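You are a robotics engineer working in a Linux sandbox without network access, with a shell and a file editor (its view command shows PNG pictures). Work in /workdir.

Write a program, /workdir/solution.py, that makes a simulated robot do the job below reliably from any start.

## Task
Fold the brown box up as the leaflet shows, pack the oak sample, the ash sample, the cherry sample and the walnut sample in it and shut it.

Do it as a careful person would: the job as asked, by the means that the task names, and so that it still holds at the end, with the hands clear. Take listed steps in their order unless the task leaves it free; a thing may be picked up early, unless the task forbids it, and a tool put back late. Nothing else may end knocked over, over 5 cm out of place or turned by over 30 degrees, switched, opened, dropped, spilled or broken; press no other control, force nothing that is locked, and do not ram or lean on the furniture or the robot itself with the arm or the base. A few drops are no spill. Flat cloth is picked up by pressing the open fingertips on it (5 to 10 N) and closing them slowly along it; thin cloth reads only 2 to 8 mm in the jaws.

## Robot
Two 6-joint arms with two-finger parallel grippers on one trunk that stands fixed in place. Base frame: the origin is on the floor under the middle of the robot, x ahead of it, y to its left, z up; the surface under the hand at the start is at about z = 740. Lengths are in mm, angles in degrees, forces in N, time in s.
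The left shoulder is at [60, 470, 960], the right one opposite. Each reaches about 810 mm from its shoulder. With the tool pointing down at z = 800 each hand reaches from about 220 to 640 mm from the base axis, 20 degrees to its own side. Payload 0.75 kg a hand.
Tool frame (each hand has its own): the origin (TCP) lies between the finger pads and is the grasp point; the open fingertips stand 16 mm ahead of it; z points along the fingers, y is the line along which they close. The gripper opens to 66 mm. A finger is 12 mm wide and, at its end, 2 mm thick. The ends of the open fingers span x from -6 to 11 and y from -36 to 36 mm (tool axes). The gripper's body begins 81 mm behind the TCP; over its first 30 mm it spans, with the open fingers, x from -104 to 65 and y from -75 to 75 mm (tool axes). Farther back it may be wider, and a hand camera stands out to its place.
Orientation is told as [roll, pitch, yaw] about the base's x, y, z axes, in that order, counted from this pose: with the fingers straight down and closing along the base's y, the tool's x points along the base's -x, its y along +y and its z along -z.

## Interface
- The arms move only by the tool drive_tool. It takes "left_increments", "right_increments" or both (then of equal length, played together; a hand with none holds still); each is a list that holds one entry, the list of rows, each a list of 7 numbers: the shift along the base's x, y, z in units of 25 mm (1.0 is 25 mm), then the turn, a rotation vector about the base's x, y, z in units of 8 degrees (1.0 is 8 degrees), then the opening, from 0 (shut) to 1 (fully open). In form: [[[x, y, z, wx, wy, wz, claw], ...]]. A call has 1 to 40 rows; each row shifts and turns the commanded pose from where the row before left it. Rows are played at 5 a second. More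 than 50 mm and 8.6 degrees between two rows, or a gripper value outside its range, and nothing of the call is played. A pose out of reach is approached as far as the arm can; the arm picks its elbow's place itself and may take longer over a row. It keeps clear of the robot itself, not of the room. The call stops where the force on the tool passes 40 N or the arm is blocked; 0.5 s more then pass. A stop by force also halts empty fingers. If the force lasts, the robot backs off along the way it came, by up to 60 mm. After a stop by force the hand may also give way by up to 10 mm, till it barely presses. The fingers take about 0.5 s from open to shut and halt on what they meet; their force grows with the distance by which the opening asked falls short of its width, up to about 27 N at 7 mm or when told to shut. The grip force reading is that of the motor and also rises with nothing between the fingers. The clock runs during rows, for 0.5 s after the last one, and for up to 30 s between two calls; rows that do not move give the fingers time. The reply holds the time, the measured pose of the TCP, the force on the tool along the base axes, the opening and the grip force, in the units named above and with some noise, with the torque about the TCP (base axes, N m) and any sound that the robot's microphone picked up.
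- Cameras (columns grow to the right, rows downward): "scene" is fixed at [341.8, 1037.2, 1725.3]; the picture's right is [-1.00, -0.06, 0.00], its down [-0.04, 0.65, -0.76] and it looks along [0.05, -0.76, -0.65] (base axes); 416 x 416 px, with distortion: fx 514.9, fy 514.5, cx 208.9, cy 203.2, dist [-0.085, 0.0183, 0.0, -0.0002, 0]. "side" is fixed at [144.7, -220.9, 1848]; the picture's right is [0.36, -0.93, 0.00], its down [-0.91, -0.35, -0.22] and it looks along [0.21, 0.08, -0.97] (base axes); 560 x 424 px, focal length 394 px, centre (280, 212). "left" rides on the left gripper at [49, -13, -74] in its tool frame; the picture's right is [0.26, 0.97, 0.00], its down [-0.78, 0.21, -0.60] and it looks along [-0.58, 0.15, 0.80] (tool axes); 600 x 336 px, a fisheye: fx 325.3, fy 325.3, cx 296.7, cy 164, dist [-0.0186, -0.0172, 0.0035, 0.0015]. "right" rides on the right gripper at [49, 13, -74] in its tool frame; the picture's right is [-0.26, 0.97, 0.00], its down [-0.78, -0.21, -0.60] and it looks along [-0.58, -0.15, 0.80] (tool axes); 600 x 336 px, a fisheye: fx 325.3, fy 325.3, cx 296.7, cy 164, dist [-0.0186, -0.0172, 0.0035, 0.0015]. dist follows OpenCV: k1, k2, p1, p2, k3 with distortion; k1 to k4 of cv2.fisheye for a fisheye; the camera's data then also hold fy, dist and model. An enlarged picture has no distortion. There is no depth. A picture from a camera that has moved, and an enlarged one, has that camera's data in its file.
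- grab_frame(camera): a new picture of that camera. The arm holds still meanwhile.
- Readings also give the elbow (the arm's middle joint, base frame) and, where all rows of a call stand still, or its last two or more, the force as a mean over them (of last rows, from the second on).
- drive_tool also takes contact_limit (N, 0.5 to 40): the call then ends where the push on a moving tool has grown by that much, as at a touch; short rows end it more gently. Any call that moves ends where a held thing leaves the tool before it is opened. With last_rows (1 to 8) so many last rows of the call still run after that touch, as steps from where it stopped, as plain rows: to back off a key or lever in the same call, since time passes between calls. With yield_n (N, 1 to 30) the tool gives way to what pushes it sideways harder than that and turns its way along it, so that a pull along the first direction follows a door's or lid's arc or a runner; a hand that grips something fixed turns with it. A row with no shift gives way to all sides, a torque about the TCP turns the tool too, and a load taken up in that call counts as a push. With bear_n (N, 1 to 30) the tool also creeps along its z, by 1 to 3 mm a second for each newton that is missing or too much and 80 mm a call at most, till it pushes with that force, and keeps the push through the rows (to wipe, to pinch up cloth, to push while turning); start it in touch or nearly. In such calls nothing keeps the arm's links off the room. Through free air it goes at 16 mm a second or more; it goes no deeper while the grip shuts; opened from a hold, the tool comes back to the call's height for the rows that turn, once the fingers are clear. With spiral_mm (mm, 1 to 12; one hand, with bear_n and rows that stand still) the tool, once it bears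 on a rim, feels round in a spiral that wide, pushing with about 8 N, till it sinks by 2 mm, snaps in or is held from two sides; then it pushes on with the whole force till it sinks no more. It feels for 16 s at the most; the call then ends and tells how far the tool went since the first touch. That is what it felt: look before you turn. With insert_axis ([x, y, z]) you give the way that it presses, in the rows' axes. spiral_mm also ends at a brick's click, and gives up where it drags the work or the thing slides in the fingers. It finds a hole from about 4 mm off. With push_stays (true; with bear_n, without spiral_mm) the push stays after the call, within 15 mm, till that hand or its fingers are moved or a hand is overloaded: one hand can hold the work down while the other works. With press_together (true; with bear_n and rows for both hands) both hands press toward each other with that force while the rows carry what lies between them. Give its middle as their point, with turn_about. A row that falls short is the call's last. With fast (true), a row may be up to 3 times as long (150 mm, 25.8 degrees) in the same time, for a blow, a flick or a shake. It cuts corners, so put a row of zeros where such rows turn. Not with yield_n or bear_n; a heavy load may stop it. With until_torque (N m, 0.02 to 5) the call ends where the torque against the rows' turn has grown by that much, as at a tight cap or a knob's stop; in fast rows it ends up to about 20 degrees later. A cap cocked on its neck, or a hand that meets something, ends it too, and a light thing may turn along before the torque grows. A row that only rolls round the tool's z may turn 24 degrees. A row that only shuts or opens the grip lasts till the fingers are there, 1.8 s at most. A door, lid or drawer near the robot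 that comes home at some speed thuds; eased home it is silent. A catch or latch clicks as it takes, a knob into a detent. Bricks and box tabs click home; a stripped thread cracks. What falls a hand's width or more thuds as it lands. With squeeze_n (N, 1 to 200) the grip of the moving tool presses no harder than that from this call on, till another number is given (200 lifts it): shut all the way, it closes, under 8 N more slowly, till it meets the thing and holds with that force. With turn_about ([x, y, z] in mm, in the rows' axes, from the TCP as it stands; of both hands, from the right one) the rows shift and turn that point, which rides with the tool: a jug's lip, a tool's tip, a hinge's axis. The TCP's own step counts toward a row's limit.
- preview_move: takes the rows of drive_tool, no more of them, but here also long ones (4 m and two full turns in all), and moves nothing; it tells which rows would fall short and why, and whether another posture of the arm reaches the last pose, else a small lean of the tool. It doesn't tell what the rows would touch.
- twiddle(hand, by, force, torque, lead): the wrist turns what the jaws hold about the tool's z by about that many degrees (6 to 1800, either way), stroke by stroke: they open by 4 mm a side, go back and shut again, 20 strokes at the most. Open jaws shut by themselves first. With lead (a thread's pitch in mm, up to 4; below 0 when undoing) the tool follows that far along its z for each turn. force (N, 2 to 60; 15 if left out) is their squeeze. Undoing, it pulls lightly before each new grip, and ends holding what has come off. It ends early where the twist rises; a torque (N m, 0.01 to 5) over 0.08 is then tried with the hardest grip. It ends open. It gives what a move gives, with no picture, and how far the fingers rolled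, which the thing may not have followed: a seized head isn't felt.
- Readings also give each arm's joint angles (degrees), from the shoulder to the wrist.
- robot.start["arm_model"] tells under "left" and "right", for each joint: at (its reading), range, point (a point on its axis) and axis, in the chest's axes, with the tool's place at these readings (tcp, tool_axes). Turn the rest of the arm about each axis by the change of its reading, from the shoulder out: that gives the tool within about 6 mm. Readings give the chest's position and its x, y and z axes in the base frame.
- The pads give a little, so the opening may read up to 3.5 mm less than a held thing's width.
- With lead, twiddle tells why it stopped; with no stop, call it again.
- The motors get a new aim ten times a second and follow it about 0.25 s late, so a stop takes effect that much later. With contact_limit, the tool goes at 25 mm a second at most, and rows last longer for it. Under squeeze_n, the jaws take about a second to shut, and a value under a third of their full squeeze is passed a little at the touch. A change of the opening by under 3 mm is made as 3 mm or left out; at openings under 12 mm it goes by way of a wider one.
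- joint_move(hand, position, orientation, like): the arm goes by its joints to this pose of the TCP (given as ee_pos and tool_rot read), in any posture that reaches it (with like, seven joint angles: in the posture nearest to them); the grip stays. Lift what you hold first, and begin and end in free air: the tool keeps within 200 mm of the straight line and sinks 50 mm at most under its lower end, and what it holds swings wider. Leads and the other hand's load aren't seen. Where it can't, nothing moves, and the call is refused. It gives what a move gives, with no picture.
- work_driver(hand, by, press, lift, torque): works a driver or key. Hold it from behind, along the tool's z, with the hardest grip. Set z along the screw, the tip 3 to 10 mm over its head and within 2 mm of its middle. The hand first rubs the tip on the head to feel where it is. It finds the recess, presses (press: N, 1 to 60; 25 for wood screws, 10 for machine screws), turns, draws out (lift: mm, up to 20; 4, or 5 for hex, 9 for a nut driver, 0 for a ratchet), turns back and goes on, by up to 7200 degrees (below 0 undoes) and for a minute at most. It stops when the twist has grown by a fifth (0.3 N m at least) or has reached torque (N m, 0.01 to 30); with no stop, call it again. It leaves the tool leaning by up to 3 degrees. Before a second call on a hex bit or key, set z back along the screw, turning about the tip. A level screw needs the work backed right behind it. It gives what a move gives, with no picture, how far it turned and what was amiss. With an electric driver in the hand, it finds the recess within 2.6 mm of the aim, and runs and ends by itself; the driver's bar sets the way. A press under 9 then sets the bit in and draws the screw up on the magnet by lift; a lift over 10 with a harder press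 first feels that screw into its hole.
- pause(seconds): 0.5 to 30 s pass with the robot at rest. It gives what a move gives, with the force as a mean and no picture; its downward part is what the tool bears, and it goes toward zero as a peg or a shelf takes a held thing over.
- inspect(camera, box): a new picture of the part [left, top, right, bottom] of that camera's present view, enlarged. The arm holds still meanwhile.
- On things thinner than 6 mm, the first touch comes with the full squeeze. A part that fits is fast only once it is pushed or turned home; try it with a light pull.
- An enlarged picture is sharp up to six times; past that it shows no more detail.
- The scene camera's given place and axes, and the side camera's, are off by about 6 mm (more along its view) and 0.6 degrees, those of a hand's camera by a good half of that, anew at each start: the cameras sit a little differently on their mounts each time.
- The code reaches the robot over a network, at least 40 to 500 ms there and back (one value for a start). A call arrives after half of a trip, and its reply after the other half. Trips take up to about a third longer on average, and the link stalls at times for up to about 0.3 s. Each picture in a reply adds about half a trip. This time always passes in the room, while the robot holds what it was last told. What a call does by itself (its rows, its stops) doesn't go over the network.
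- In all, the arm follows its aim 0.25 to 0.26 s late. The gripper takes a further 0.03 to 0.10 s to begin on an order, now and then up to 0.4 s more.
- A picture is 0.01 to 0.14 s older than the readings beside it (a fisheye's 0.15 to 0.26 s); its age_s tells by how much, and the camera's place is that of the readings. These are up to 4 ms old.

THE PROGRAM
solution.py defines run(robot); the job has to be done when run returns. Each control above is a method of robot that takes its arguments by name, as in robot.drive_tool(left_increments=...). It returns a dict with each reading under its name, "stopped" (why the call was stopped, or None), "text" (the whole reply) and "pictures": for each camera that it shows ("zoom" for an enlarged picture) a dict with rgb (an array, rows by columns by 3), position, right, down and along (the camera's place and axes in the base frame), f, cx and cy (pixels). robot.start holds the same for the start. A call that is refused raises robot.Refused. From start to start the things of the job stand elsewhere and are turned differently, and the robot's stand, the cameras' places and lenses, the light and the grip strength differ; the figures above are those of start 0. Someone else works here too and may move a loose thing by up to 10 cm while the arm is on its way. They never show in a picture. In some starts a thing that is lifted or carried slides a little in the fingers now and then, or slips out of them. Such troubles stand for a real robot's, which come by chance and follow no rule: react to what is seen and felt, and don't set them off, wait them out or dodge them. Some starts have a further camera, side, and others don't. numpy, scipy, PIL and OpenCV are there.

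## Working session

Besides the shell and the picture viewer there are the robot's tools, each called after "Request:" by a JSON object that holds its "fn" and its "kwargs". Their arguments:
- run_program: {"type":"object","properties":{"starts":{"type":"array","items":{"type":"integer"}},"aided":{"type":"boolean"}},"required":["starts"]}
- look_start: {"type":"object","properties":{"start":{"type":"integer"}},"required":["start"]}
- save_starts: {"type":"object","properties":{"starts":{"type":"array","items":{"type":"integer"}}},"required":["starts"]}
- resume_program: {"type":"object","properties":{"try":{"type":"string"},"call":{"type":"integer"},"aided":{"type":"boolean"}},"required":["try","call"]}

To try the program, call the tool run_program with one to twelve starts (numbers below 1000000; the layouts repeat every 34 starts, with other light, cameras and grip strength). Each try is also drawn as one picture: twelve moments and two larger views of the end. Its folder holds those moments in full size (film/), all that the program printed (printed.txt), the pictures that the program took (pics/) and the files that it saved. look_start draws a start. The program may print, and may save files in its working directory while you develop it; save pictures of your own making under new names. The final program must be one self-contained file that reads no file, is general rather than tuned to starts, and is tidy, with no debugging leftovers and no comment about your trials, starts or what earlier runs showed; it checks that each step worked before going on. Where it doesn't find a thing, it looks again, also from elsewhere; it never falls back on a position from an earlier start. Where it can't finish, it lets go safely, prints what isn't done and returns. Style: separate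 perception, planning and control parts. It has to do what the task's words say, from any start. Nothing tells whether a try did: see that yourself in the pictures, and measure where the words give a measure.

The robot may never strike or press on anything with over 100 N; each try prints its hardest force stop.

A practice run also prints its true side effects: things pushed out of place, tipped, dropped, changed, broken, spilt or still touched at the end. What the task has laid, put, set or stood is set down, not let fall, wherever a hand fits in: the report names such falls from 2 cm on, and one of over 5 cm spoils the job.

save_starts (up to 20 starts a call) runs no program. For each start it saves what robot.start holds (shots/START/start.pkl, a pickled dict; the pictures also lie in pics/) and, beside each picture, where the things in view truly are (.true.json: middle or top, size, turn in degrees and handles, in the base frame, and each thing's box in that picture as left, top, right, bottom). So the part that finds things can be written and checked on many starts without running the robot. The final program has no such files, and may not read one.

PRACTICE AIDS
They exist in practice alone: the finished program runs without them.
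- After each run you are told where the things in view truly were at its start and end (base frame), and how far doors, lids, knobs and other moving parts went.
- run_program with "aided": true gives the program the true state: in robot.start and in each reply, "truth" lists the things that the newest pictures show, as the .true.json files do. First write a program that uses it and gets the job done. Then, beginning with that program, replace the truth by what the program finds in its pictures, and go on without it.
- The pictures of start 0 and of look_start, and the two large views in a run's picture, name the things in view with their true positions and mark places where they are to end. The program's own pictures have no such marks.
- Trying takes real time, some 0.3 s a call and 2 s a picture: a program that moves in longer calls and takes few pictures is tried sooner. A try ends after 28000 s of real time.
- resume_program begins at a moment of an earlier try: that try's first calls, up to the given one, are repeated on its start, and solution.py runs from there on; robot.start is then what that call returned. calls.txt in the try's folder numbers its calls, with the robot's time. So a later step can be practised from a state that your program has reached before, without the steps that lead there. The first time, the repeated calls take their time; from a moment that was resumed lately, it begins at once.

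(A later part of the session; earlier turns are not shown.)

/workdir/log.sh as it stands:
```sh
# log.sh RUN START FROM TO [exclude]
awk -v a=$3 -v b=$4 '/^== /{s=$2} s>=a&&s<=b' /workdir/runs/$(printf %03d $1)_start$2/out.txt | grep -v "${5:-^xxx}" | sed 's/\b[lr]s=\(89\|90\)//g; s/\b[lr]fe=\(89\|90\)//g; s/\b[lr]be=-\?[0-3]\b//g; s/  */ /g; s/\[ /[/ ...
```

Request:
{"fn": "run_program", "kwargs": {"starts": [371583,170031,170009,170025,170028,170016,204009,204025], "aided": true}}

```text
start 371583: the program ran to its end; ended at 116 s after 71 calls; force stops 0; side effects: none; picture: runs/088_start371583/film.png
truly, at the start (base frame, mm): brown box middle [347.0, -118.0, 741.0], turned -34.0 degrees; oak sample middle [415.0, 281.0, 750.0], turned -150.0 degrees; brown box inside top [347.0, -117.0, 743.0], turned -34.0 degrees; ash sample middle [243.0, -440.0, 750.0], turned -127.0 degrees; cherry sample middle [438.0, 440.0, 750.0], turned 110.0 degrees; walnut sample middle [539.0, -360.0, 750.0], turned 47.0 degrees; brown box right front ear middle [372.0, -278.0, 741.0], turned to -0.0 degrees (shut 90.0, open 0.0); brown box right side middle [439.0, -182.0, 741.0], turned to 0.0 degrees (shut 90.0, open 0.0); brown box front wall middle [280.0, -215.0, 741.0], turned to -0.0 degrees (shut 90.0, open 0.0); brown box wall top middle [264.0, -238.0, 741.0], turned to -0.0 degrees (shut 90.0, open 0.0); brown box inner wall middle [249.0, -261.0, 741.0], turned to 0.0 degrees (shut 90.0, open 0.0); brown box right back ear middle [504.0, -86.0, 741.0], turned to 0.0 degrees (shut 90.0, open 0.0); brown box left back ear middle [320.0, 41.0, 741.0], turned to 0.0 degrees (shut 90.0, open 0.0); brown box left front ear middle [188.0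, -152.0, 741.0], turned to -0.0 degrees (shut 90.0, open 0.0); brown box back wall middle [413.0, -22.0, 741.0], turned to -0.0 degrees (shut 90.0, open 0.0); brown box left lid wing middle [394.0, 130.0, 741.0], turned to 0.0 degrees (shut 90.0, open 0.0)
truly, at the end (base frame, mm): brown box middle [397.0, -62.0, 742.0], turned 1.0 degrees; oak sample middle [509.0, 349.0, 750.0], turned 165.0 degrees; brown box inside top [397.0, -60.0, 743.0], turned 1.0 degrees; ash sample middle [293.0, -554.0, 750.0], turned -144.0 degrees; cherry sample middle [438.0, 440.0, 750.0], turned 110.0 degrees; walnut sample middle [539.0, -360.0, 750.0], turned 47.0 degrees; brown box wall top middle [399.0, -207.0, 742.0], turned to 0.0 degrees (shut 90.0, open 0.0); brown box inner wall middle [399.0, -235.0, 742.0], turned to 0.0 degrees (shut 90.0, open 0.0); brown box lid middle [394.0, 166.0, 741.0], turned to 0.0 degrees (shut 90.0, open 0.0); brown box left lid wing middle [292.0, 168.0, 742.0], turned to 0.6 degrees (shut 90.0, open 0.0); brown box front wall middle [398.0, -179.0, 742.0], turned to 0.1 degrees (shut 90.0, open 0.0); brown box left front ear middle [287.0, -181.0, 742.0], turned to 0.1 degrees (shut 90.0, open 0.0); brown box lid flap middle [393.0, 273.0, 742.0], turned to 0.4 degrees (shut 90.0, open 0.0); brown box right lid wing middle [495.0, 171.0, 742.0], turned to 0.7 degrees (shut 90.0, open 0.0); brown box back wall middle [395.0, 55.0, 742.0], turned to -0.0 degrees (shut 90.0, open 0.0); brown box left back ear middle [284.0, 53.0, 742.0], turned to 0.2 degrees (shut 90.0, open 0.0)
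truly, parts that move: brown box right front ear turns from 90 (shut) to 0 (open) degrees: -0 at the start, -0 to 0.2 on the way, 0.2 at the end; brown box right side turns from 90 (shut) to 0 (open) degrees: 0 at the start, 0 to 0.3 on the way, 0.3 at the end; brown box front wall turns from 90 (shut) to 0 (open) degrees: -0 at the start, -0 to 0.1 on the way, 0.1 at the end; brown box wall top turns from 90 (shut) to 0 (open) degrees: -0 at the start, -0 to -0 on the way, 0 at the end; brown box inner wall turns from 90 (shut) to 0 (open) degrees: 0 at the start, 0 to 0 on the way, 0 at the end; brown box right back ear turns from 90 (shut) to 0 (open) degrees: 0 at the start, 0 to 0 on the way, 0 at the end; brown box left back ear turns from 90 (shut) to 0 (open) degrees: 0 at the start, 0 to 0.2 on the way, 0.2 at the end; brown box left front ear turns from 90 (shut) to 0 (open) degrees: -0 at the start, -0 to 0.1 on the way, 0.1 at the end

start 170031: the program ran to its end; ended at 100 s after 64 calls; force stops 0; side effects: none; picture: runs/088_start170031/film.png
truly, at the start (base frame, mm): brown box middle [347.0, -118.0, 741.0], turned -34.0 degrees; oak sample middle [415.0, 281.0, 750.0], turned -150.0 degrees; brown box inside top [347.0, -117.0, 743.0], turned -34.0 degrees; ash sample middle [243.0, -440.0, 750.0], turned -127.0 degrees; cherry sample middle [438.0, 440.0, 750.0], turned 110.0 degrees; walnut sample middle [539.0, -360.0, 750.0], turned 47.0 degrees; brown box right side middle [439.0, -182.0, 741.0], turned to 0.0 degrees (shut 90.0, open 0.0); brown box right front ear middle [372.0, -278.0, 741.0], turned to -0.0 degrees (shut 90.0, open 0.0); brown box front wall middle [280.0, -215.0, 741.0], turned to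 -0.0 degrees (shut 90.0, open 0.0); brown box wall top middle [264.0, -238.0, 741.0], turned to -0.0 degrees (shut 90.0, open 0.0); brown box inner wall middle [249.0, -261.0, 741.0], turned to 0.0 degrees (shut 90.0, open 0.0); brown box right back ear middle [504.0, -86.0, 741.0], turned to 0.0 degrees (shut 90.0, open 0.0); brown box back wall middle [413.0, -22.0, 741.0], turned to -0.0 degrees (shut 90.0, open 0.0); brown box left side middle [254.0, -55.0, 741.0], turned to 0.0 degrees (shut 90.0, open 0.0); brown box left front ear middle [188.0, -152.0, 741.0], turned to -0.0 degrees (shut 90.0, open 0.0); brown box left back ear middle [320.0, 41.0, 741.0], turned to 0.0 degrees (shut 90.0, open 0.0)
truly, at the end (base frame, mm): brown box middle [401.0, -63.0, 742.0], turned -1.0 degrees; oak sample middle [508.0, 346.0, 750.0], turned 165.0 degrees; brown box inside top [401.0, -61.0, 743.0], turned -1.0 degrees; ash sample middle [293.0, -446.0, 750.0], turned -127.0 degrees; cherry sample middle [438.0, 440.0, 750.0], turned 110.0 degrees; walnut sample middle [539.0, -360.0, 750.0], turned 47.0 degrees; brown box wall top middle [399.0, -208.0, 742.0], turned to 0.0 degrees (shut 90.0, open 0.0); brown box inner wall middle [399.0, -236.0, 742.0], turned to 0.0 degrees (shut 90.0, open 0.0); brown box left lid wing middle [303.0, 170.0, 742.0], turned to 0.7 degrees (shut 90.0, open 0.0); brown box front wall middle [400.0, -179.0, 742.0], turned to 0.1 degrees (shut 90.0, open 0.0); brown box lid middle [404.0, 166.0, 741.0], turned to 0.0 degrees (shut 90.0, open 0.0); brown box left front ear middle [288.0, -179.0, 742.0], turned to 0.4 degrees (shut 90.0, open 0.0); brown box lid flap middle [406.0, 273.0, 742.0], turned to 0.6 degrees (shut 90.0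, open 0.0); brown box left back ear middle [291.0, 55.0, 742.0], turned to 0.3 degrees (shut 90.0, open 0.0); brown box back wall middle [403.0, 54.0, 742.0], turned to -0.0 degrees (shut 90.0, open 0.0); brown box right front ear middle [511.0, -182.0, 742.0], turned to 0.2 degrees (shut 90.0, open 0.0)
truly, parts that move: brown box right side turns from 90 (shut) to 0 (open) degrees: 0 at the start, 0 to 0.3 on the way, 0.3 at the end; brown box right front ear turns from 90 (shut) to 0 (open) degrees: -0 at the start, -0 to 0.2 on the way, 0.2 at the end; brown box front wall turns from 90 (shut) to 0 (open) degrees: -0 at the start, -0 to 0.1 on the way, 0.1 at the end; brown box wall top turns from 90 (shut) to 0 (open) degrees: -0 at the start, -0 to -0 on the way, 0 at the end; brown box inner wall turns from 90 (shut) to 0 (open) degrees: 0 at the start, 0 to 0 on the way, 0 at the end; brown box right back ear turns from 90 (shut) to 0 (open) degrees: 0 at the start, 0 to 0 on the way, 0 at the end; brown box back wall turns from 90 (shut) to 0 (open) degrees: -0 at the start, -0 to -0 on the way, -0 at the end; brown box left side turns from 90 (shut) to 0 (open) degrees: 0 at the start, 0 to 0.4 on the way, 0.4 at the end

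start 170009: the program ran to its end; ended at 124 s after 73 calls; force stops 0; side effects: none; picture: runs/088_start170009/film.png
truly, at the start (base frame, mm): brown box middle [366.0, -12.0, 741.0], turned -4.0 degrees; oak sample middle [249.0, 384.0, 750.0], turned 12.0 degrees; brown box inside top [366.0, -10.0, 743.0], turned -4.0 degrees; ash sample middle [355.0, -348.0, 750.0], turned 64.0 degrees; cherry sample middle [621.0, 335.0, 750.0], turned -127.0 degrees; walnut sample middle [545.0, -318.0, 750.0], turned -18.0 degrees; brown box lid middle [383.0, 216.0, 741.0], turned to 0.0 degrees (shut 90.0, open 0.0); brown box back wall middle [375.0, 105.0, 741.0], turned to -0.0 degrees (shut 90.0, open 0.0); brown box inner wall middle [353.0, -184.0, 741.0], turned to 0.0 degrees (shut 90.0, open 0.0); brown box wall top middle [355.0, -156.0, 741.0], turned to -0.0 degrees (shut 90.0, open 0.0); brown box left lid wing middle [282.0, 227.0, 741.0], turned to 0.0 degrees (shut 90.0, open 0.0); brown box front wall middle [357.0, -128.0, 741.0], turned to -0.0 degrees (shut 90.0, open 0.0); brown box right lid wing middle [485.0, 212.0, 741.0], turned to 0.0 degrees (shut 90.0, open 0.0); brown box left back ear middle [263.0, 113.0, 741.0], turned to 0.0 degrees (shut 90.0, open 0.0); brown box right front ear middle [468.0, -137.0, 741.0], turned to -0.0 degrees (shut 90.0, open 0.0); brown box lid flap middle [391.0, 323.0, 741.0], turned to 0.0 degrees (shut 90.0, open 0.0)
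truly, at the end (base frame, mm): brown box middle [394.0, -65.0, 742.0], turned 1.0 degrees; oak sample middle [310.0, 426.0, 750.0], turned 12.0 degrees; brown box inside top [394.0, -64.0, 743.0], turned 1.0 degrees; ash sample middle [412.0, -370.0, 750.0], turned 16.0 degrees; cherry sample middle [570.0, 426.0, 750.0], turned -127.0 degrees; walnut sample middle [545.0, -318.0, 750.0], turned -18.0 degrees; brown box wall top middle [398.0, -210.0, 742.0], turned to 0.0 degrees (shut 90.0, open 0.0); brown box lid middle [388.0, 163.0, 741.0], turned to 0.0 degrees (shut 90.0, open 0.0); brown box inner wall middle [399.0, -238.0, 742.0], turned to 0.0 degrees (shut 90.0, open 0.0); brown box front wall middle [397.0, -182.0, 742.0], turned to 0.0 degrees (shut 90.0, open 0.0); brown box left lid wing middle [287.0, 164.0, 742.0], turned to 0.2 degrees (shut 90.0, open 0.0); brown box left front ear middle [286.0, -186.0, 742.0], turned to 0.1 degrees (shut 90.0, open 0.0); brown box lid flap middle [386.0, 270.0, 742.0], turned to 0.2 degrees (shut 90.0, open 0.0); brown box right lid wing middle [490.0, 169.0, 742.0], turned to 0.3 degrees (shut 90.0, open 0.0); brown box back wall middle [391.0, 51.0, 742.0], turned to -0.0 degrees (shut 90.0, open 0.0); brown box right front ear middle [509.0, -180.0, 742.0], turned to 0.1 degrees (shut 90.0, open 0.0)
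truly, parts that move: brown box lid turns from 90 (shut) to 0 (open) degrees: 0 at the start, 0 to 0.1 on the way, 0 at the end; brown box back wall turns from 90 (shut) to 0 (open) degrees: -0 at the start, -0.1 to -0 on the way, -0 at the end; brown box inner wall turns from 90 (shut) to 0 (open) degrees: 0 at the start, 0 to 0 on the way, 0 at the end; brown box wall top turns from 90 (shut) to 0 (open) degrees: -0 at the start, -0 to -0 on the way, 0 at the end; brown box left lid wing turns from 90 (shut) to 0 (open) degrees: 0 at the start, 0 to 0.2 on the way, 0.2 at the end; brown box front wall turns from 90 (shut) to 0 (open) degrees: -0 at the start, -0 to -0 on the way, 0 at the end; brown box right lid wing turns from 90 (shut) to 0 (open) degrees: 0 at the start, 0 to 0.3 on the way, 0.3 at the end; brown box left back ear turns from 90 (shut) to 0 (open) degrees: 0 at the start, 0 to 0 on the way, 0 at the end

start 170025: the program ran to its end; ended at 164 s after 103 calls; force stops 0; side effects: none; picture: runs/088_start170025/film.png
truly, at the start (base frame, mm): brown box middle [416.0, -16.0, 741.0], turned 17.0 degrees; oak sample middle [333.0, 480.0, 750.0], turned 0.0 degrees; brown box inside top [416.0, -14.0, 743.0], turned 17.0 degrees; ash sample middle [303.0, -265.0, 750.0], turned -170.0 degrees; cherry sample middle [604.0, 325.0, 750.0], turned 67.0 degrees; walnut sample middle [489.0, -319.0, 750.0], turned 105.0 degrees; brown box left front ear middle [344.0, -161.0, 741.0], turned to -0.0 degrees (shut 90.0, open 0.0); brown box front wall middle [450.0, -128.0, 741.0], turned to -0.0 degrees (shut 90.0, open 0.0); brown box wall top middle [458.0, -155.0, 741.0], turned to -0.0 degrees (shut 90.0, open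 0.0); brown box inner wall middle [467.0, -182.0, 741.0], turned to 0.0 degrees (shut 90.0, open 0.0); brown box left side middle [310.0, -48.0, 741.0], turned to 0.0 degrees (shut 90.0, open 0.0); brown box lid middle [350.0, 203.0, 741.0], turned to 0.0 degrees (shut 90.0, open 0.0); brown box right front ear middle [557.0, -96.0, 741.0], turned to -0.0 degrees (shut 90.0, open 0.0); brown box right lid wing middle [447.0, 235.0, 741.0], turned to 0.0 degrees (shut 90.0, open 0.0); brown box back wall middle [383.0, 96.0, 741.0], turned to -0.0 degrees (shut 90.0, open 0.0); brown box lid flap middle [320.0, 305.0, 741.0], turned to 0.0 degrees (shut 90.0, open 0.0)
truly, at the end (base frame, mm): brown box middle [400.0, -63.0, 742.0], turned 1.0 degrees; oak sample middle [376.0, 506.0, 750.0], turned 0.0 degrees; brown box inside top [400.0, -61.0, 743.0], turned 1.0 degrees; ash sample middle [414.0, -408.0, 750.0], turned -170.0 degrees; cherry sample middle [512.0, 351.0, 750.0], turned 67.0 degrees; walnut sample middle [511.0, -330.0, 750.0], turned 18.0 degrees; brown box wall top middle [403.0, -208.0, 742.0], turned to 0.0 degrees (shut 90.0, open 0.0); brown box inner wall middle [404.0, -236.0, 742.0], turned to -0.0 degrees (shut 90.0, open 0.0); brown box lid middle [395.0, 166.0, 741.0], turned to 0.0 degrees (shut 90.0, open 0.0); brown box left lid wing middle [293.0, 167.0, 742.0], turned to 0.4 degrees (shut 90.0, open 0.0); brown box front wall middle [402.0, -179.0, 742.0], turned to 0.0 degrees (shut 90.0, open 0.0); brown box left front ear middle [291.0, -182.0, 742.0], turned to 0.2 degrees (shut 90.0, open 0.0); brown box lid flap middle [393.0, 272.0, 742.0], turned to 0.4 degrees (shut 90.0, open 0.0); brown box right lid wing middle [496.0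, 171.0, 742.0], turned to 0.3 degrees (shut 90.0, open 0.0); brown box back wall middle [397.0, 54.0, 742.0], turned to -0.0 degrees (shut 90.0, open 0.0); brown box left back ear middle [286.0, 51.0, 742.0], turned to -0.0 degrees (shut 90.0, open 0.0)
truly, parts that move: brown box left front ear turns from 90 (shut) to 0 (open) degrees: -0 at the start, -0 to 0.2 on the way, 0.2 at the end; brown box front wall turns from 90 (shut) to 0 (open) degrees: -0 at the start, -0 to -0 on the way, 0 at the end; brown box wall top turns from 90 (shut) to 0 (open) degrees: -0 at the start, -0 to -0 on the way, 0 at the end; brown box inner wall turns from 90 (shut) to 0 (open) degrees: 0 at the start, 0 to 0 on the way, -0 at the end; brown box left side turns from 90 (shut) to 0 (open) degrees: 0 at the start, 0 to 0.2 on the way, 0.2 at the end; brown box lid turns from 90 (shut) to 0 (open) degrees: 0 at the start, 0 to 0 on the way, 0 at the end; brown box right front ear turns from 90 (shut) to 0 (open) degrees: -0 at the start, -0 to -0 on the way, 0 at the end; brown box right lid wing turns from 90 (shut) to 0 (open) degrees: 0 at the start, 0 to 0.3 on the way, 0.3 at the end

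start 170028: the program ran to its end; ended at 113 s after 64 calls; force stops 0; side effects: none; picture: runs/088_start170028/film.png
truly, at the start (base frame, mm): brown box middle [392.0, 13.0, 741.0], turned 17.0 degrees; oak sample middle [385.0, 514.0, 750.0], turned 37.0 degrees; brown box inside top [392.0, 15.0, 743.0], turned 17.0 degrees; ash sample middle [534.0, -277.0, 750.0], turned -180.0 degrees; cherry sample middle [556.0, 391.0, 750.0], turned -18.0 degrees; walnut sample middle [650.0, -356.0, 750.0], turned -76.0 degrees; brown box left front ear middle [320.0, -131.0, 741.0], turned to -0.0 degrees (shut 90.0, open 0.0); brown box front wall middle [426.0, -98.0, 741.0], turned to -0.0 degrees (shut 90.0, open 0.0); brown box wall top middle [434.0, -126.0, 741.0], turned to -0.0 degrees (shut 90.0, open 0.0); brown box inner wall middle [442.0, -152.0, 741.0], turned to 0.0 degrees (shut 90.0, open 0.0); brown box left side middle [286.0, -19.0, 741.0], turned to 0.0 degrees (shut 90.0, open 0.0); brown box back wall middle [359.0, 125.0, 741.0], turned to -0.0 degrees (shut 90.0, open 0.0); brown box left back ear middle [252.0, 92.0, 741.0], turned to 0.0 degrees (shut 90.0, open 0.0); brown box lid middle [326.0, 232.0, 741.0], turned to 0.0 degrees (shut 90.0, open 0.0); brown box left lid wing middle [228.0, 206.0, 741.0], turned to 0.0 degrees (shut 90.0, open 0.0); brown box right back ear middle [466.0, 157.0, 741.0], turned to 0.0 degrees (shut 90.0, open 0.0)
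truly, at the end (base frame, mm): brown box middle [406.0, -66.0, 742.0], turned 3.0 degrees; oak sample middle [385.0, 514.0, 750.0], turned 37.0 degrees; brown box inside top [406.0, -64.0, 743.0], turned 3.0 degrees; ash sample middle [522.0, -328.0, 750.0], turned -163.0 degrees; cherry sample middle [556.0, 391.0, 750.0], turned -18.0 degrees; walnut sample middle [582.0, -392.0, 750.0], turned -77.0 degrees; brown box wall top middle [414.0, -211.0, 742.0], turned to 0.0 degrees (shut 90.0, open 0.0); brown box left front ear middle [301.0, -190.0, 742.0], turned to 0.1 degrees (shut 90.0, open 0.0); brown box lid middle [393.0, 162.0, 741.0], turned to 0.0 degrees (shut 90.0, open 0.0); brown box inner wall middle [416.0, -239.0, 742.0], turned to 0.0 degrees (shut 90.0, open 0.0); brown box front wall middle [412.0, -183.0, 742.0], turned to 0.1 degrees (shut 90.0, open 0.0); brown box left lid wing middle [291.0, 159.0, 742.0], turned to 0.4 degrees (shut 90.0, open 0.0); brown box lid flap middle [387.0, 269.0, 742.0], turned to 0.3 degrees (shut 90.0, open 0.0); brown box right lid wing middle [494.0, 171.0, 742.0], turned to 0.3 degrees (shut 90.0, open 0.0); brown box left side middle [294.0, -73.0, 742.0], turned to 0.0 degrees (shut 90.0, open 0.0); brown box back wall middle [399.0, 50.0, 742.0], turned to -0.0 degrees (shut 90.0, open 0.0)
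truly, parts that move: brown box left front ear turns from 90 (shut) to 0 (open) degrees: -0 at the start, -0 to 0.1 on the way, 0.1 at the end; brown box front wall turns from 90 (shut) to 0 (open) degrees: -0 at the start, -0 to 0.1 on the way, 0.1 at the end; brown box wall top turns from 90 (shut) to 0 (open) degrees: -0 at the start, -0 to -0 on the way, 0 at the end; brown box inner wall turns from 90 (shut) to 0 (open) degrees: 0 at the start, 0 to 0 on the way, 0 at the end; brown box left side turns from 90 (shut) to 0 (open) degrees: 0 at the start, 0 to 0 on the way, 0 at the end; brown box back wall turns from 90 (shut) to 0 (open) degrees: -0 at the start, -0.2 to -0 on the way, -0 at the end; brown box left back ear turns from 90 (shut) to 0 (open) degrees: 0 at the start, 0 to 0 on the way, 0 at the end; brown box lid turns from 90 (shut) to 0 (open) degrees: 0 at the start, 0 to 0.2 on the way, 0 at the end

start 170016: the program ran to its end; ended at 142 s after 85 calls; force stops 0; side effects: none; picture: runs/088_start170016/film.png
truly, at the start (base frame, mm): brown box middle [340.0, -103.0, 741.0], turned -12.0 degrees; oak sample middle [594.0, 124.0, 750.0], turned 124.0 degrees; brown box inside top [340.0, -101.0, 743.0], turned -12.0 degrees; ash sample middle [544.0, -293.0, 750.0], turned -76.0 degrees; cherry sample middle [605.0, 392.0, 750.0], turned -151.0 degrees; walnut sample middle [423.0, -435.0, 750.0], turned 93.0 degrees; brown box front wall middle [316.0, -217.0, 741.0], turned to -0.0 degrees (shut 90.0, open 0.0); brown box wall top middle [311.0, -245.0, 741.0], turned to -0.0 degrees (shut 90.0, open 0.0); brown box inner wall middle [305.0, -272.0, 741.0], turned to 0.0 degrees (shut 90.0, open 0.0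); brown box right front ear middle [426.0, -240.0, 741.0], turned to -0.0 degrees (shut 90.0, open 0.0); brown box right side middle [449.0, -125.0, 741.0], turned to 0.0 degrees (shut 90.0, open 0.0); brown box left front ear middle [207.0, -196.0, 741.0], turned to -0.0 degrees (shut 90.0, open 0.0); brown box left side middle [231.0, -80.0, 741.0], turned to 0.0 degrees (shut 90.0, open 0.0); brown box left back ear middle [254.0, 33.0, 741.0], turned to 0.0 degrees (shut 90.0, open 0.0); brown box back wall middle [363.0, 12.0, 741.0], turned to -0.0 degrees (shut 90.0, open 0.0); brown box right back ear middle [472.0, -11.0, 741.0], turned to 0.0 degrees (shut 90.0, open 0.0)
truly, at the end (base frame, mm): brown box middle [400.0, -66.0, 741.0], turned 2.0 degrees; oak sample middle [499.0, 352.0, 750.0], turned 165.0 degrees; brown box inside top [400.0, -64.0, 743.0], turned 2.0 degrees; ash sample middle [504.0, -336.0, 750.0], turned -163.0 degrees; cherry sample middle [605.0, 392.0, 750.0], turned -151.0 degrees; walnut sample middle [423.0, -435.0, 750.0], turned 93.0 degrees; brown box wall top middle [404.0, -211.0, 742.0], turned to 0.0 degrees (shut 90.0, open 0.0); brown box inner wall middle [405.0, -239.0, 742.0], turned to 0.0 degrees (shut 90.0, open 0.0); brown box front wall middle [404.0, -182.0, 742.0], turned to 0.1 degrees (shut 90.0, open 0.0); brown box lid middle [394.0, 163.0, 741.0], turned to -0.0 degrees (shut 90.0, open 0.0); brown box left lid wing middle [293.0, 163.0, 742.0], turned to 0.4 degrees (shut 90.0, open 0.0); brown box left front ear middle [292.0, -186.0, 742.0], turned to 0.2 degrees (shut 90.0, open 0.0); brown box lid flap middle [391.0, 270.0, 742.0], turned to 0.3 degrees (shut 90.0, open 0.0); brown box right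 lid wing middle [496.0, 169.0, 742.0], turned to 0.4 degrees (shut 90.0, open 0.0); brown box back wall middle [397.0, 51.0, 741.0], turned to -0.0 degrees (shut 90.0, open 0.0); brown box left back ear middle [286.0, 48.0, 742.0], turned to -0.0 degrees (shut 90.0, open 0.0)
truly, parts that move: brown box front wall turns from 90 (shut) to 0 (open) degrees: -0 at the start, -0 to 0.1 on the way, 0.1 at the end; brown box wall top turns from 90 (shut) to 0 (open) degrees: -0 at the start, -0 to -0 on the way, 0 at the end; brown box inner wall turns from 90 (shut) to 0 (open) degrees: 0 at the start, 0 to 0 on the way, 0 at the end; brown box right front ear turns from 90 (shut) to 0 (open) degrees: -0 at the start, -0 to -0 on the way, 0 at the end; brown box right side turns from 90 (shut) to 0 (open) degrees: 0 at the start, 0 to 0.2 on the way, 0.2 at the end; brown box left front ear turns from 90 (shut) to 0 (open) degrees: -0 at the start, -0 to 0.2 on the way, 0.2 at the end; brown box left side turns from 90 (shut) to 0 (open) degrees: 0 at the start, 0 to 0.3 on the way, 0.3 at the end; brown box left back ear turns from 90 (shut) to 0 (open) degrees: 0 at the start, 0 to 0 on the way, -0 at the end

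start 204009: the program ran to its end; ended at 119 s after 71 calls; force stops 0; side effects: none; picture: runs/088_start204009/film.png
truly, at the start (base frame, mm): brown box middle [366.0, -12.0, 741.0], turned -4.0 degrees; oak sample middle [249.0, 384.0, 750.0], turned 12.0 degrees; brown box inside top [366.0, -10.0, 743.0], turned -4.0 degrees; ash sample middle [355.0, -348.0, 750.0], turned 64.0 degrees; cherry sample middle [621.0, 335.0, 750.0], turned -127.0 degrees; walnut sample middle [545.0, -318.0, 750.0], turned -18.0 degrees; brown box front wall middle [357.0, -128.0, 741.0], turned to -0.0 degrees (shut 90.0, open 0.0); brown box wall top middle [355.0, -156.0, 741.0], turned to -0.0 degrees (shut 90.0, open 0.0); brown box inner wall middle [353.0, -184.0, 741.0], turned to 0.0 degrees (shut 90.0, open 0.0); brown box left front ear middle [246.0, -121.0, 741.0], turned to -0.0 degrees (shut 90.0, open 0.0); brown box right front ear middle [468.0, -137.0, 741.0], turned to -0.0 degrees (shut 90.0, open 0.0); brown box left side middle [255.0, -3.0, 741.0], turned to 0.0 degrees (shut 90.0, open 0.0); brown box right side middle [477.0, -20.0, 741.0], turned to 0.0 degrees (shut 90.0, open 0.0); brown box left back ear middle [263.0, 113.0, 741.0], turned to 0.0 degrees (shut 90.0, open 0.0); brown box back wall middle [375.0, 105.0, 741.0], turned to -0.0 degrees (shut 90.0, open 0.0); brown box left lid wing middle [282.0, 227.0, 741.0], turned to 0.0 degrees (shut 90.0, open 0.0)
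truly, at the end (base frame, mm): brown box middle [393.0, -61.0, 742.0], turned 1.0 degrees; oak sample middle [311.0, 427.0, 750.0], turned 12.0 degrees; brown box inside top [393.0, -59.0, 743.0], turned 1.0 degrees; ash sample middle [409.0, -370.0, 750.0], turned 16.0 degrees; cherry sample middle [573.0, 425.0, 750.0], turned -126.0 degrees; walnut sample middle [545.0, -318.0, 750.0], turned -18.0 degrees; brown box wall top middle [395.0, -206.0, 742.0], turned to 0.0 degrees (shut 90.0, open 0.0); brown box inner wall middle [395.0, -234.0, 742.0], turned to 0.0 degrees (shut 90.0, open 0.0); brown box left lid wing middle [289.0, 169.0, 742.0], turned to 0.3 degrees (shut 90.0, open 0.0); brown box lid middle [391.0, 167.0, 741.0], turned to 0.0 degrees (shut 90.0, open 0.0); brown box front wall middle [395.0, -178.0, 742.0], turned to 0.1 degrees (shut 90.0, open 0.0); brown box left front ear middle [283.0, -180.0, 742.0], turned to 0.2 degrees (shut 90.0, open 0.0); brown box lid flap middle [390.0, 274.0, 742.0], turned to 0.3 degrees (shut 90.0, open 0.0); brown box back wall middle [392.0, 56.0, 742.0], turned to -0.0 degrees (shut 90.0, open 0.0); brown box right lid wing middle [492.0, 172.0, 742.0], turned to 0.3 degrees (shut 90.0, open 0.0); brown box left back ear middle [281.0, 54.0, 742.0], turned to -0.0 degrees (shut 90.0, open 0.0)
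truly, parts that move: brown box front wall turns from 90 (shut) to 0 (open) degrees: -0 at the start, -0 to 0.1 on the way, 0.1 at the end; brown box wall top turns from 90 (shut) to 0 (open) degrees: -0 at the start, -0 to -0 on the way, 0 at the end; brown box inner wall turns from 90 (shut) to 0 (open) degrees: 0 at the start, 0 to 0 on the way, 0 at the end; brown box left front ear turns from 90 (shut) to 0 (open) degrees: -0 at the start, -0 to 0.2 on the way, 0.2 at the end; brown box right front ear turns from 90 (shut) to 0 (open) degrees: -0 at the start, -0 to 0.2 on the way, 0.2 at the end; brown box left side turns from 90 (shut) to 0 (open) degrees: 0 at the start, 0 to 0.1 on the way, 0.1 at the end; brown box right side turns from 90 (shut) to 0 (open) degrees: 0 at the start, 0 to 0.1 on the way, 0.1 at the end; brown box left back ear turns from 90 (shut) to 0 (open) degrees: 0 at the start, 0 to 0 on the way, -0 at the end

start 204025: the program ran to its end; ended at 133 s after 84 calls; force stops 0; side effects: none; picture: runs/088_start204025/film.png
truly, at the start (base frame, mm): brown box middle [416.0, -16.0, 741.0], turned 17.0 degrees; oak sample middle [333.0, 480.0, 750.0], turned 0.0 degrees; brown box inside top [416.0, -14.0, 743.0], turned 17.0 degrees; ash sample middle [303.0, -265.0, 750.0], turned -170.0 degrees; cherry sample middle [604.0, 325.0, 750.0], turned 67.0 degrees; walnut sample middle [489.0, -319.0, 750.0], turned 105.0 degrees; brown box back wall middle [383.0, 96.0, 741.0], turned to -0.0 degrees (shut 90.0, open 0.0); brown box lid middle [350.0, 203.0, 741.0], turned to 0.0 degrees (shut 90.0, open 0.0); brown box left back ear middle [276.0, 63.0, 741.0], turned to 0.0 degrees (shut 90.0, open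 0.0); brown box left lid wing middle [252.0, 176.0, 741.0], turned to 0.0 degrees (shut 90.0, open 0.0); brown box left side middle [310.0, -48.0, 741.0], turned to 0.0 degrees (shut 90.0, open 0.0); brown box left front ear middle [344.0, -161.0, 741.0], turned to -0.0 degrees (shut 90.0, open 0.0); brown box right lid wing middle [447.0, 235.0, 741.0], turned to 0.0 degrees (shut 90.0, open 0.0); brown box right back ear middle [490.0, 128.0, 741.0], turned to 0.0 degrees (shut 90.0, open 0.0); brown box lid flap middle [320.0, 305.0, 741.0], turned to 0.0 degrees (shut 90.0, open 0.0); brown box front wall middle [450.0, -128.0, 741.0], turned to -0.0 degrees (shut 90.0, open 0.0)
truly, at the end (base frame, mm): brown box middle [405.0, -68.0, 742.0], turned 2.0 degrees; oak sample middle [370.0, 549.0, 750.0], turned 0.0 degrees; brown box inside top [405.0, -66.0, 743.0], turned 2.0 degrees; ash sample middle [412.0, -408.0, 750.0], turned -170.0 degrees; cherry sample middle [510.0, 350.0, 750.0], turned 67.0 degrees; walnut sample middle [505.0, -331.0, 750.0], turned 18.0 degrees; brown box lid middle [395.0, 160.0, 741.0], turned to 0.0 degrees (shut 90.0, open 0.0); brown box wall top middle [411.0, -213.0, 742.0], turned to 0.0 degrees (shut 90.0, open 0.0); brown box left front ear middle [298.0, -190.0, 742.0], turned to 0.1 degrees (shut 90.0, open 0.0); brown box left lid wing middle [294.0, 159.0, 742.0], turned to 0.3 degrees (shut 90.0, open 0.0); brown box front wall middle [410.0, -184.0, 742.0], turned to 0.1 degrees (shut 90.0, open 0.0); brown box inner wall middle [412.0, -241.0, 742.0], turned to -0.0 degrees (shut 90.0, open 0.0); brown box lid flap middle [391.0, 267.0, 742.0], turned to 0.2 degrees (shut 90.0, open 0.0); brown box right lid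 wing middle [496.0, 168.0, 742.0], turned to 0.3 degrees (shut 90.0, open 0.0); brown box left side middle [293.0, -72.0, 742.0], turned to 0.2 degrees (shut 90.0, open 0.0); brown box back wall middle [400.0, 49.0, 742.0], turned to -0.0 degrees (shut 90.0, open 0.0)
truly, parts that move: brown box back wall turns from 90 (shut) to 0 (open) degrees: -0 at the start, -0.2 to -0 on the way, -0 at the end; brown box lid turns from 90 (shut) to 0 (open) degrees: 0 at the start, 0 to 0.2 on the way, 0 at the end; brown box left back ear turns from 90 (shut) to 0 (open) degrees: 0 at the start, 0 to 0 on the way, 0 at the end; brown box left lid wing turns from 90 (shut) to 0 (open) degrees: 0 at the start, 0 to 0.3 on the way, 0.3 at the end; brown box left side turns from 90 (shut) to 0 (open) degrees: 0 at the start, 0 to 0.2 on the way, 0.2 at the end; brown box left front ear turns from 90 (shut) to 0 (open) degrees: -0 at the start, -0 to 0.1 on the way, 0.1 at the end; brown box right lid wing turns from 90 (shut) to 0 (open) degrees: 0 at the start, 0 to 0.3 on the way, 0.3 at the end; brown box right back ear turns from 90 (shut) to 0 (open) degrees: 0 at the start, 0 to 0 on the way, 0 at the end
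```

```bash
cd /workdir && cat src/*.py > solution.py && python3 exp/unused.py; wc -l solution.py; python3 -c "import ast;ast.parse(open('solution.py').read())"; awk 'length>130' solution.py | wc -l; diff solution_run87.py solution.py
```

```text
unused run
undefined set()
2000 lines; over 130: []
1999 solution.py
0
1217a1218,1230
>     def slide(self, ways, least=95.0):
>         """Presses on a thing, going deeper until each hand feels it, and slides it along these aims."""
>         self.travel({arm: aims[0].copy(push=(0, 0, 0), shift=14 * Z) for arm, aims in ways.items()}, least)
>         free, light = {arm: arm.force[2] for arm in ways}, list(ways)
>         for _ in range(6):
>             self.play({arm: straight(arm.aim, [ways[arm][0].copy(push=ways[arm][0].push * Z)]) for arm in light})
>             light = [arm for arm in light if arm.force[2] - free[arm] < 10]
>             ways = {arm: [aim.copy(shift=-2 * Z * (arm in light)) for aim in aims] for arm, aims in ways.items()}
>             if not light:
>                 break
>         self.play(ways, rest=2)
>         self.play({arm: straight(arm.aim, [arm.aim.copy(push=(0, 0, 0), shift=up * Z) for up in (0, 30)], 1.5) for arm in ways})
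> 
1394c1407
<         rig, scout, box = self.rig, self.scout, self.survey.box
---
>         scout, box = self.scout, self.survey.box
1397,1400c1410
<         rig.travel({arm: aims[0].copy(push=(0, 0, 0), shift=15 * Z)}, 60)
<         rig.move(arm, aims[0].copy(push=aims[0].push * Z))
<         rig.play({arm: aims}, rest=2)
<         rig.lift(arm, 40)
---
>         self.rig.slide({arm: aims}, 60)
1591,1597c1601,1602
<         rig = self.rig
<         ways = {self.fore: dragging_aims(self.fore.hand, frames, (-30,) if self.angles else (-80, -50)),
<                 self.aft: dragging_aims(self.aft.hand, frames, (270, 230, 200))}
<         rig.travel({arm: aims[0].copy(push=(0, 0, 0), shift=12 * Z) for arm, aims in ways.items()})
<         rig.play({arm: straight(arm.aim, [aims[0].copy(push=aims[0].push * Z)]) for arm, aims in ways.items()})
<         rig.play(ways, rest=2)
<         rig.play({arm: straight(arm.aim, [arm.aim.copy(push=(0, 0, 0), shift=up * Z) for up in (0, 15)]) for arm in ways})
---
>         self.rig.slide({self.fore: dragging_aims(self.fore.hand, frames, (-30,) if self.angles else (-80, -50)),
>                         self.aft: dragging_aims(self.aft.hand, frames, (270, 230, 200))})
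```

```bash
cd /workdir && ./log.sh 88 371583 1 2 "missing\|seek" | cut -c1-170 | head -70
```

```text
== 1 making room real 44 oak[415, 281, 750]-150/0 ash[243, -440, 750]-127/0 che[438, 440, 750]110/0 wal[539, -360, 750]47/0
35 see_sample<reach_for L[-203 292 104] e[0 0 -1] F[-1 0 1] w66 B(-1,4,1) 
38 take<make_room L[-168 370 88] e[1 3 0] F[-4 -0 1] w66 B(-1,4,1) oak[415, 281, 750]-150/0 ash[243, -440, 750]-127/0 che[438, 440, 750]110/0 wal[539, -360, 750]47/0
40 take<make_room L[-167 366 33] e[1 -2 1] F[-1 2 2] w66 B(-1,4,1) oak[415, 281, 750]-150/0 ash[243, -440, 750]-127/0 che[438, 440, 750]110/0 wal[539, -360, 750]47/0
41 settle<take L[-169 366 32] e[-0 -1 -0] F[-1 1 2] w66 B(-1,4,1) oak[415, 281, 750]-150/0 ash[243, -440, 750]-127/0 che[438, 440, 750]110/0 wal[539, -360, 750]47/0
42 take<make_room L[-168 366 9] e[0 -2 1] F[-1 -1 1] w66 B(-1,4,1) oak[415, 281, 750]-150/0 ash[243, -440, 750]-127/0 che[438, 440, 750]110/0 wal[539, -360, 750]47/0
44 grip<take L[-169 366 8] e[-0 -2 0] F[1 -0 4] w45 B(-1,4,1) oak[416, 279, 750]-150/0 ash[243, -440, 750]-127/0 che[438, 440, 750]110/0 wal[539, -360, 750]47/0
45 make_room<attempt L[-170 367 37] e[-1 -1 -1] F[0 -0 -4] w45 B(-1,4,1) 
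48 put<park L[-134 479 38] e[-1 0 0] F[-4 -1 1] w45 B(-1,4,1) oak[509, 351, 780]165/0 ash[243, -440, 750]-127/0 che[438, 440, 750]110/0 wal[539, -360, 750]47/0
50 set_down<put L[-132 478 8] e[0 -1 0] F[-0 -1 12] w45 B(-1,4,1) oak[509, 349, 750]165/0 ash[243, -440, 750]-127/0 che[438, 440, 750]110/0 wal[539, -360, 750]47/0
53 grip<set_down L[-132 478 8] e[1 -1 0] F[1 1 -0] w56 B(-1,4,1) oak[509, 349, 750]165/0 ash[243, -440, 750]-127/0 che[438, 440, 750]110/0 wal[539, -360, 750]47/0
54 lift<set_down L[-133 478 63] e[-0 -1 -0] F[0 -1 -3] w56 B(-1,4,1) oak[509, 349, 750]165/0 ash[243, -440, 750]-127/0 che[438, 440, 750]110/0 wal[539, -360, 750]47/0
57 see_sample<reach_for R[72 -351 130] e[1 2 -1] F[3 2 -0] w66 B(-1,4,1) 
60 slide<slide R[95 -325 33] e[-2 -1 -1] F[-0 1 2] w27 B(-1,4,1) oak[509, 349, 750]165/0 ash[275, -520, 750]-126/0 che[438, 440, 750]110/0 wal[539, -360, 750]47/0
62 slide<slide R[96 -325 18] e[-1 -1 -2] F[1 -0 2] w27 B(-1,4,1) oak[509, 349, 750]165/0 ash[275, -520, 750]-126/0 che[438, 440, 750]110/0 wal[539, -360, 750]47/0
63 slide<slide R[96 -326 16] e[-1 -2 -2] F[1 1 2] w27 B(-1,4,1) oak[509, 349, 750]165/0 ash[275, -520, 750]-126/0 che[438, 440, 750]110/0 wal[539, -360, 750]47/0
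64 slide<slide R[96 -326 15] e[-1 -2 -1] F[2 1 2] w27 B(-1,4,1) oak[509, 349, 750]165/0 ash[275, -520, 750]-126/0 che[438, 440, 750]110/0 wal[539, -360, 750]47/0
65 slide<slide R[96 -326 12] e[-1 -2 -2] F[1 0 2] w27 B(-1,4,1) oak[509, 349, 750]165/0 ash[275, -520, 750]-126/0 che[438, 440, 750]110/0 wal[539, -360, 750]47/0
66 slide<slide R[95 -326 11] e[-1 -2 -1] F[1 0 2] w27 B(-1,4,1) oak[509, 349, 750]165/0 ash[275, -520, 750]-126/0 che[438, 440, 750]110/0 wal[539, -360, 750]47/0
67 slide<slide R[95 -327 8] e[-2 -3 -2] F[-1 1 1] w27 B(-1,4,1) oak[509, 349, 750]165/0 ash[275, -520, 750]-126/0 che[438, 440, 750]110/0 wal[539, -360, 750]47/0
70 slide<slide R[171 -348 8] e[3 -3 -0] F[-4 -2 2] w27 B(-1,4,1) oak[509, 349, 750]165/0 ash[293, -554, 750]-144/0 che[438, 440, 750]110/0 wal[539, -360, 750]47/0
72 slide<slide R[170 -348 41] e[2 -3 3] F[-0 -1 -4] w27 B(-1,4,1) oak[509, 349, 750]165/0 ash[293, -554, 750]-144/0 che[438, 440, 750]110/0 wal[539, -360, 750]47/0
76 see_sample<reach_for R[166 -430 107] e[2 -0 2] F[3 0 -2] w64 B(-1,4,1) 
78 see_sample<reach_for R[171 -470 102] e[-3 0 -4] F[-3 2 -1] w64 B(-1,4,1) 
== 2 laying the blank out real 92 oak[509, 349, 750]165/0 ash[293, -554, 750]-144/0 che[438, 440, 750]110/0 wal[539, -360, 750]47/0
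85 find_box<lay_out L[-173 261 168] e[-0 -3 0] F[1 -1 -2] w66 R[32 -143 170] e[-0 -2 2] F[-1 -4 -1] w64 B(-1,4,1) 
 see left True [199. 287. 0.1 0.6] [346.1 -121.7 -34.5] [0.4 -0.2 0. ] B(-1,4,1)
 see right True [126. 237. 0.1 0.7] [345.6 -121.9 -34.5] [-0.4 -0.2 0. ] B(-1,4,1)
90 slide<drag R[2 -78 18] e[2 2 1] F[-0 -0 2] w0 L[2 271 20] e[2 1 3] F[1 -0 2] w0 B(-1,4,1) oak[509, 349, 750]165/0 ash[293, -554, 750]-144/0 che[438, 440, 750]110/0 wal
91 slide<drag R[0 -84 0] e[0 -4 -3] F[1 -3 11] w0 L[-3 272 3] e[-3 2 -0] F[-7 2 18] w0 B(-1,3,-0) oak[509, 349, 750]165/0 ash[293, -554, 750]-144/0 che[438, 440, 750]110/
92 slide<drag R[0 -84 0] e[0 -4 -1] F[1 -4 14] w0 B(-1,3,-0) oak[509, 349, 750]165/0 ash[293, -554, 750]-144/0 che[438, 440, 750]110/0 wal[539, -360, 750]47/0
96 slide<drag R[58 9 -1] e[0 -2 -2] F[-3 -9 11] w0 L[-147 297 3] e[3 5 -0] F[7 -0 8] w0 B(5,70,27) oak[509, 349, 750]165/0 ash[293, -554, 750]-144/0 che[438, 440, 750]110
98 slide<drag R[59 10 31] e[1 -1 0] F[1 1 -2] w0 L[-151 293 30] e[-1 1 -3] F[1 0 -3] w0 B(5,71,27) oak[509, 349, 750]165/0 ash[293, -554, 750]-144/0 che[438, 440, 750]110
101 find_box<lay_out L[-45 267 165] e[-1 1 -3] F[1 -0 -2] w66 R[-52 -151 168] e[-1 -0 0] F[3 3 -1] w66 B(-7,0,-10) 
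 see left True [238. 383. 0.1 0.6] [388.5 -69.7 -7.8] [1.5 -3.7 2.2] B(1,4,-0)
 see right True [233. 316. 0.1 0.7] [388.7 -70. -7.8] [0.2 -0.4 0. ] B(1,4,-0)
106 slide<drag R[2 -80 19] e[2 0 2] F[-1 -1 2] w0 L[0 271 16] e[0 1 -1] F[-0 -1 1] w0 B(1,4,-0) oak[509, 349, 750]165/0 ash[293, -554, 750]-144/0 che[438, 440, 750]110/0 
107 slide<drag R[-2 -84 -0] e[-2 -4 -3] F[-1 -3 12] w0 L[-2 272 3] e[-2 2 -0] F[-2 2 14] w0 B(1,4,-0) oak[509, 349, 750]165/0 ash[293, -554, 750]-144/0 che[438, 440, 750]
110 slide<drag R[26 -75 -0] e[-1 -3 -3] F[-6 -4 9] w0 L[-50 271 3] e[-2 0 -0] F[7 -2 5] w0 B(7,9,8) oak[509, 349, 750]165/0 ash[293, -554, 750]-144/0 che[438, 440, 750]11
111 slide<drag R[28 -74 31] e[1 -2 -2] F[-0 -1 -3] w0 L[-49 269 33] e[-1 -1 -0] F[1 -0 -2] w0 B(7,9,9) oak[509, 349, 750]165/0 ash[293, -554, 750]-144/0 che[438, 440, 750
114 find_box<lay_out L[-45 267 168] e[0 1 0] F[1 0 -2] w66 R[-53 -151 166] e[-3 -0 -2] F[5 3 0] w66 B(0,4,-1) 
 see left True [188. 331. 0.1 0.4] [395.6 -65.5 0.6] [-1.4 0.5 -1.4] B(1,3,0)
 see right True [240. 319. 0.2 0.9] [396. -65.8 0.7] [0.4 -0.2 0.1] B(1,4,0)
END real 145 clock 114 oak[509, 349, 750]165/0 ash[293, -554, 750]-144/0 che[438, 440, 750]110/0 wal[539, -360, 750]47/0
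```

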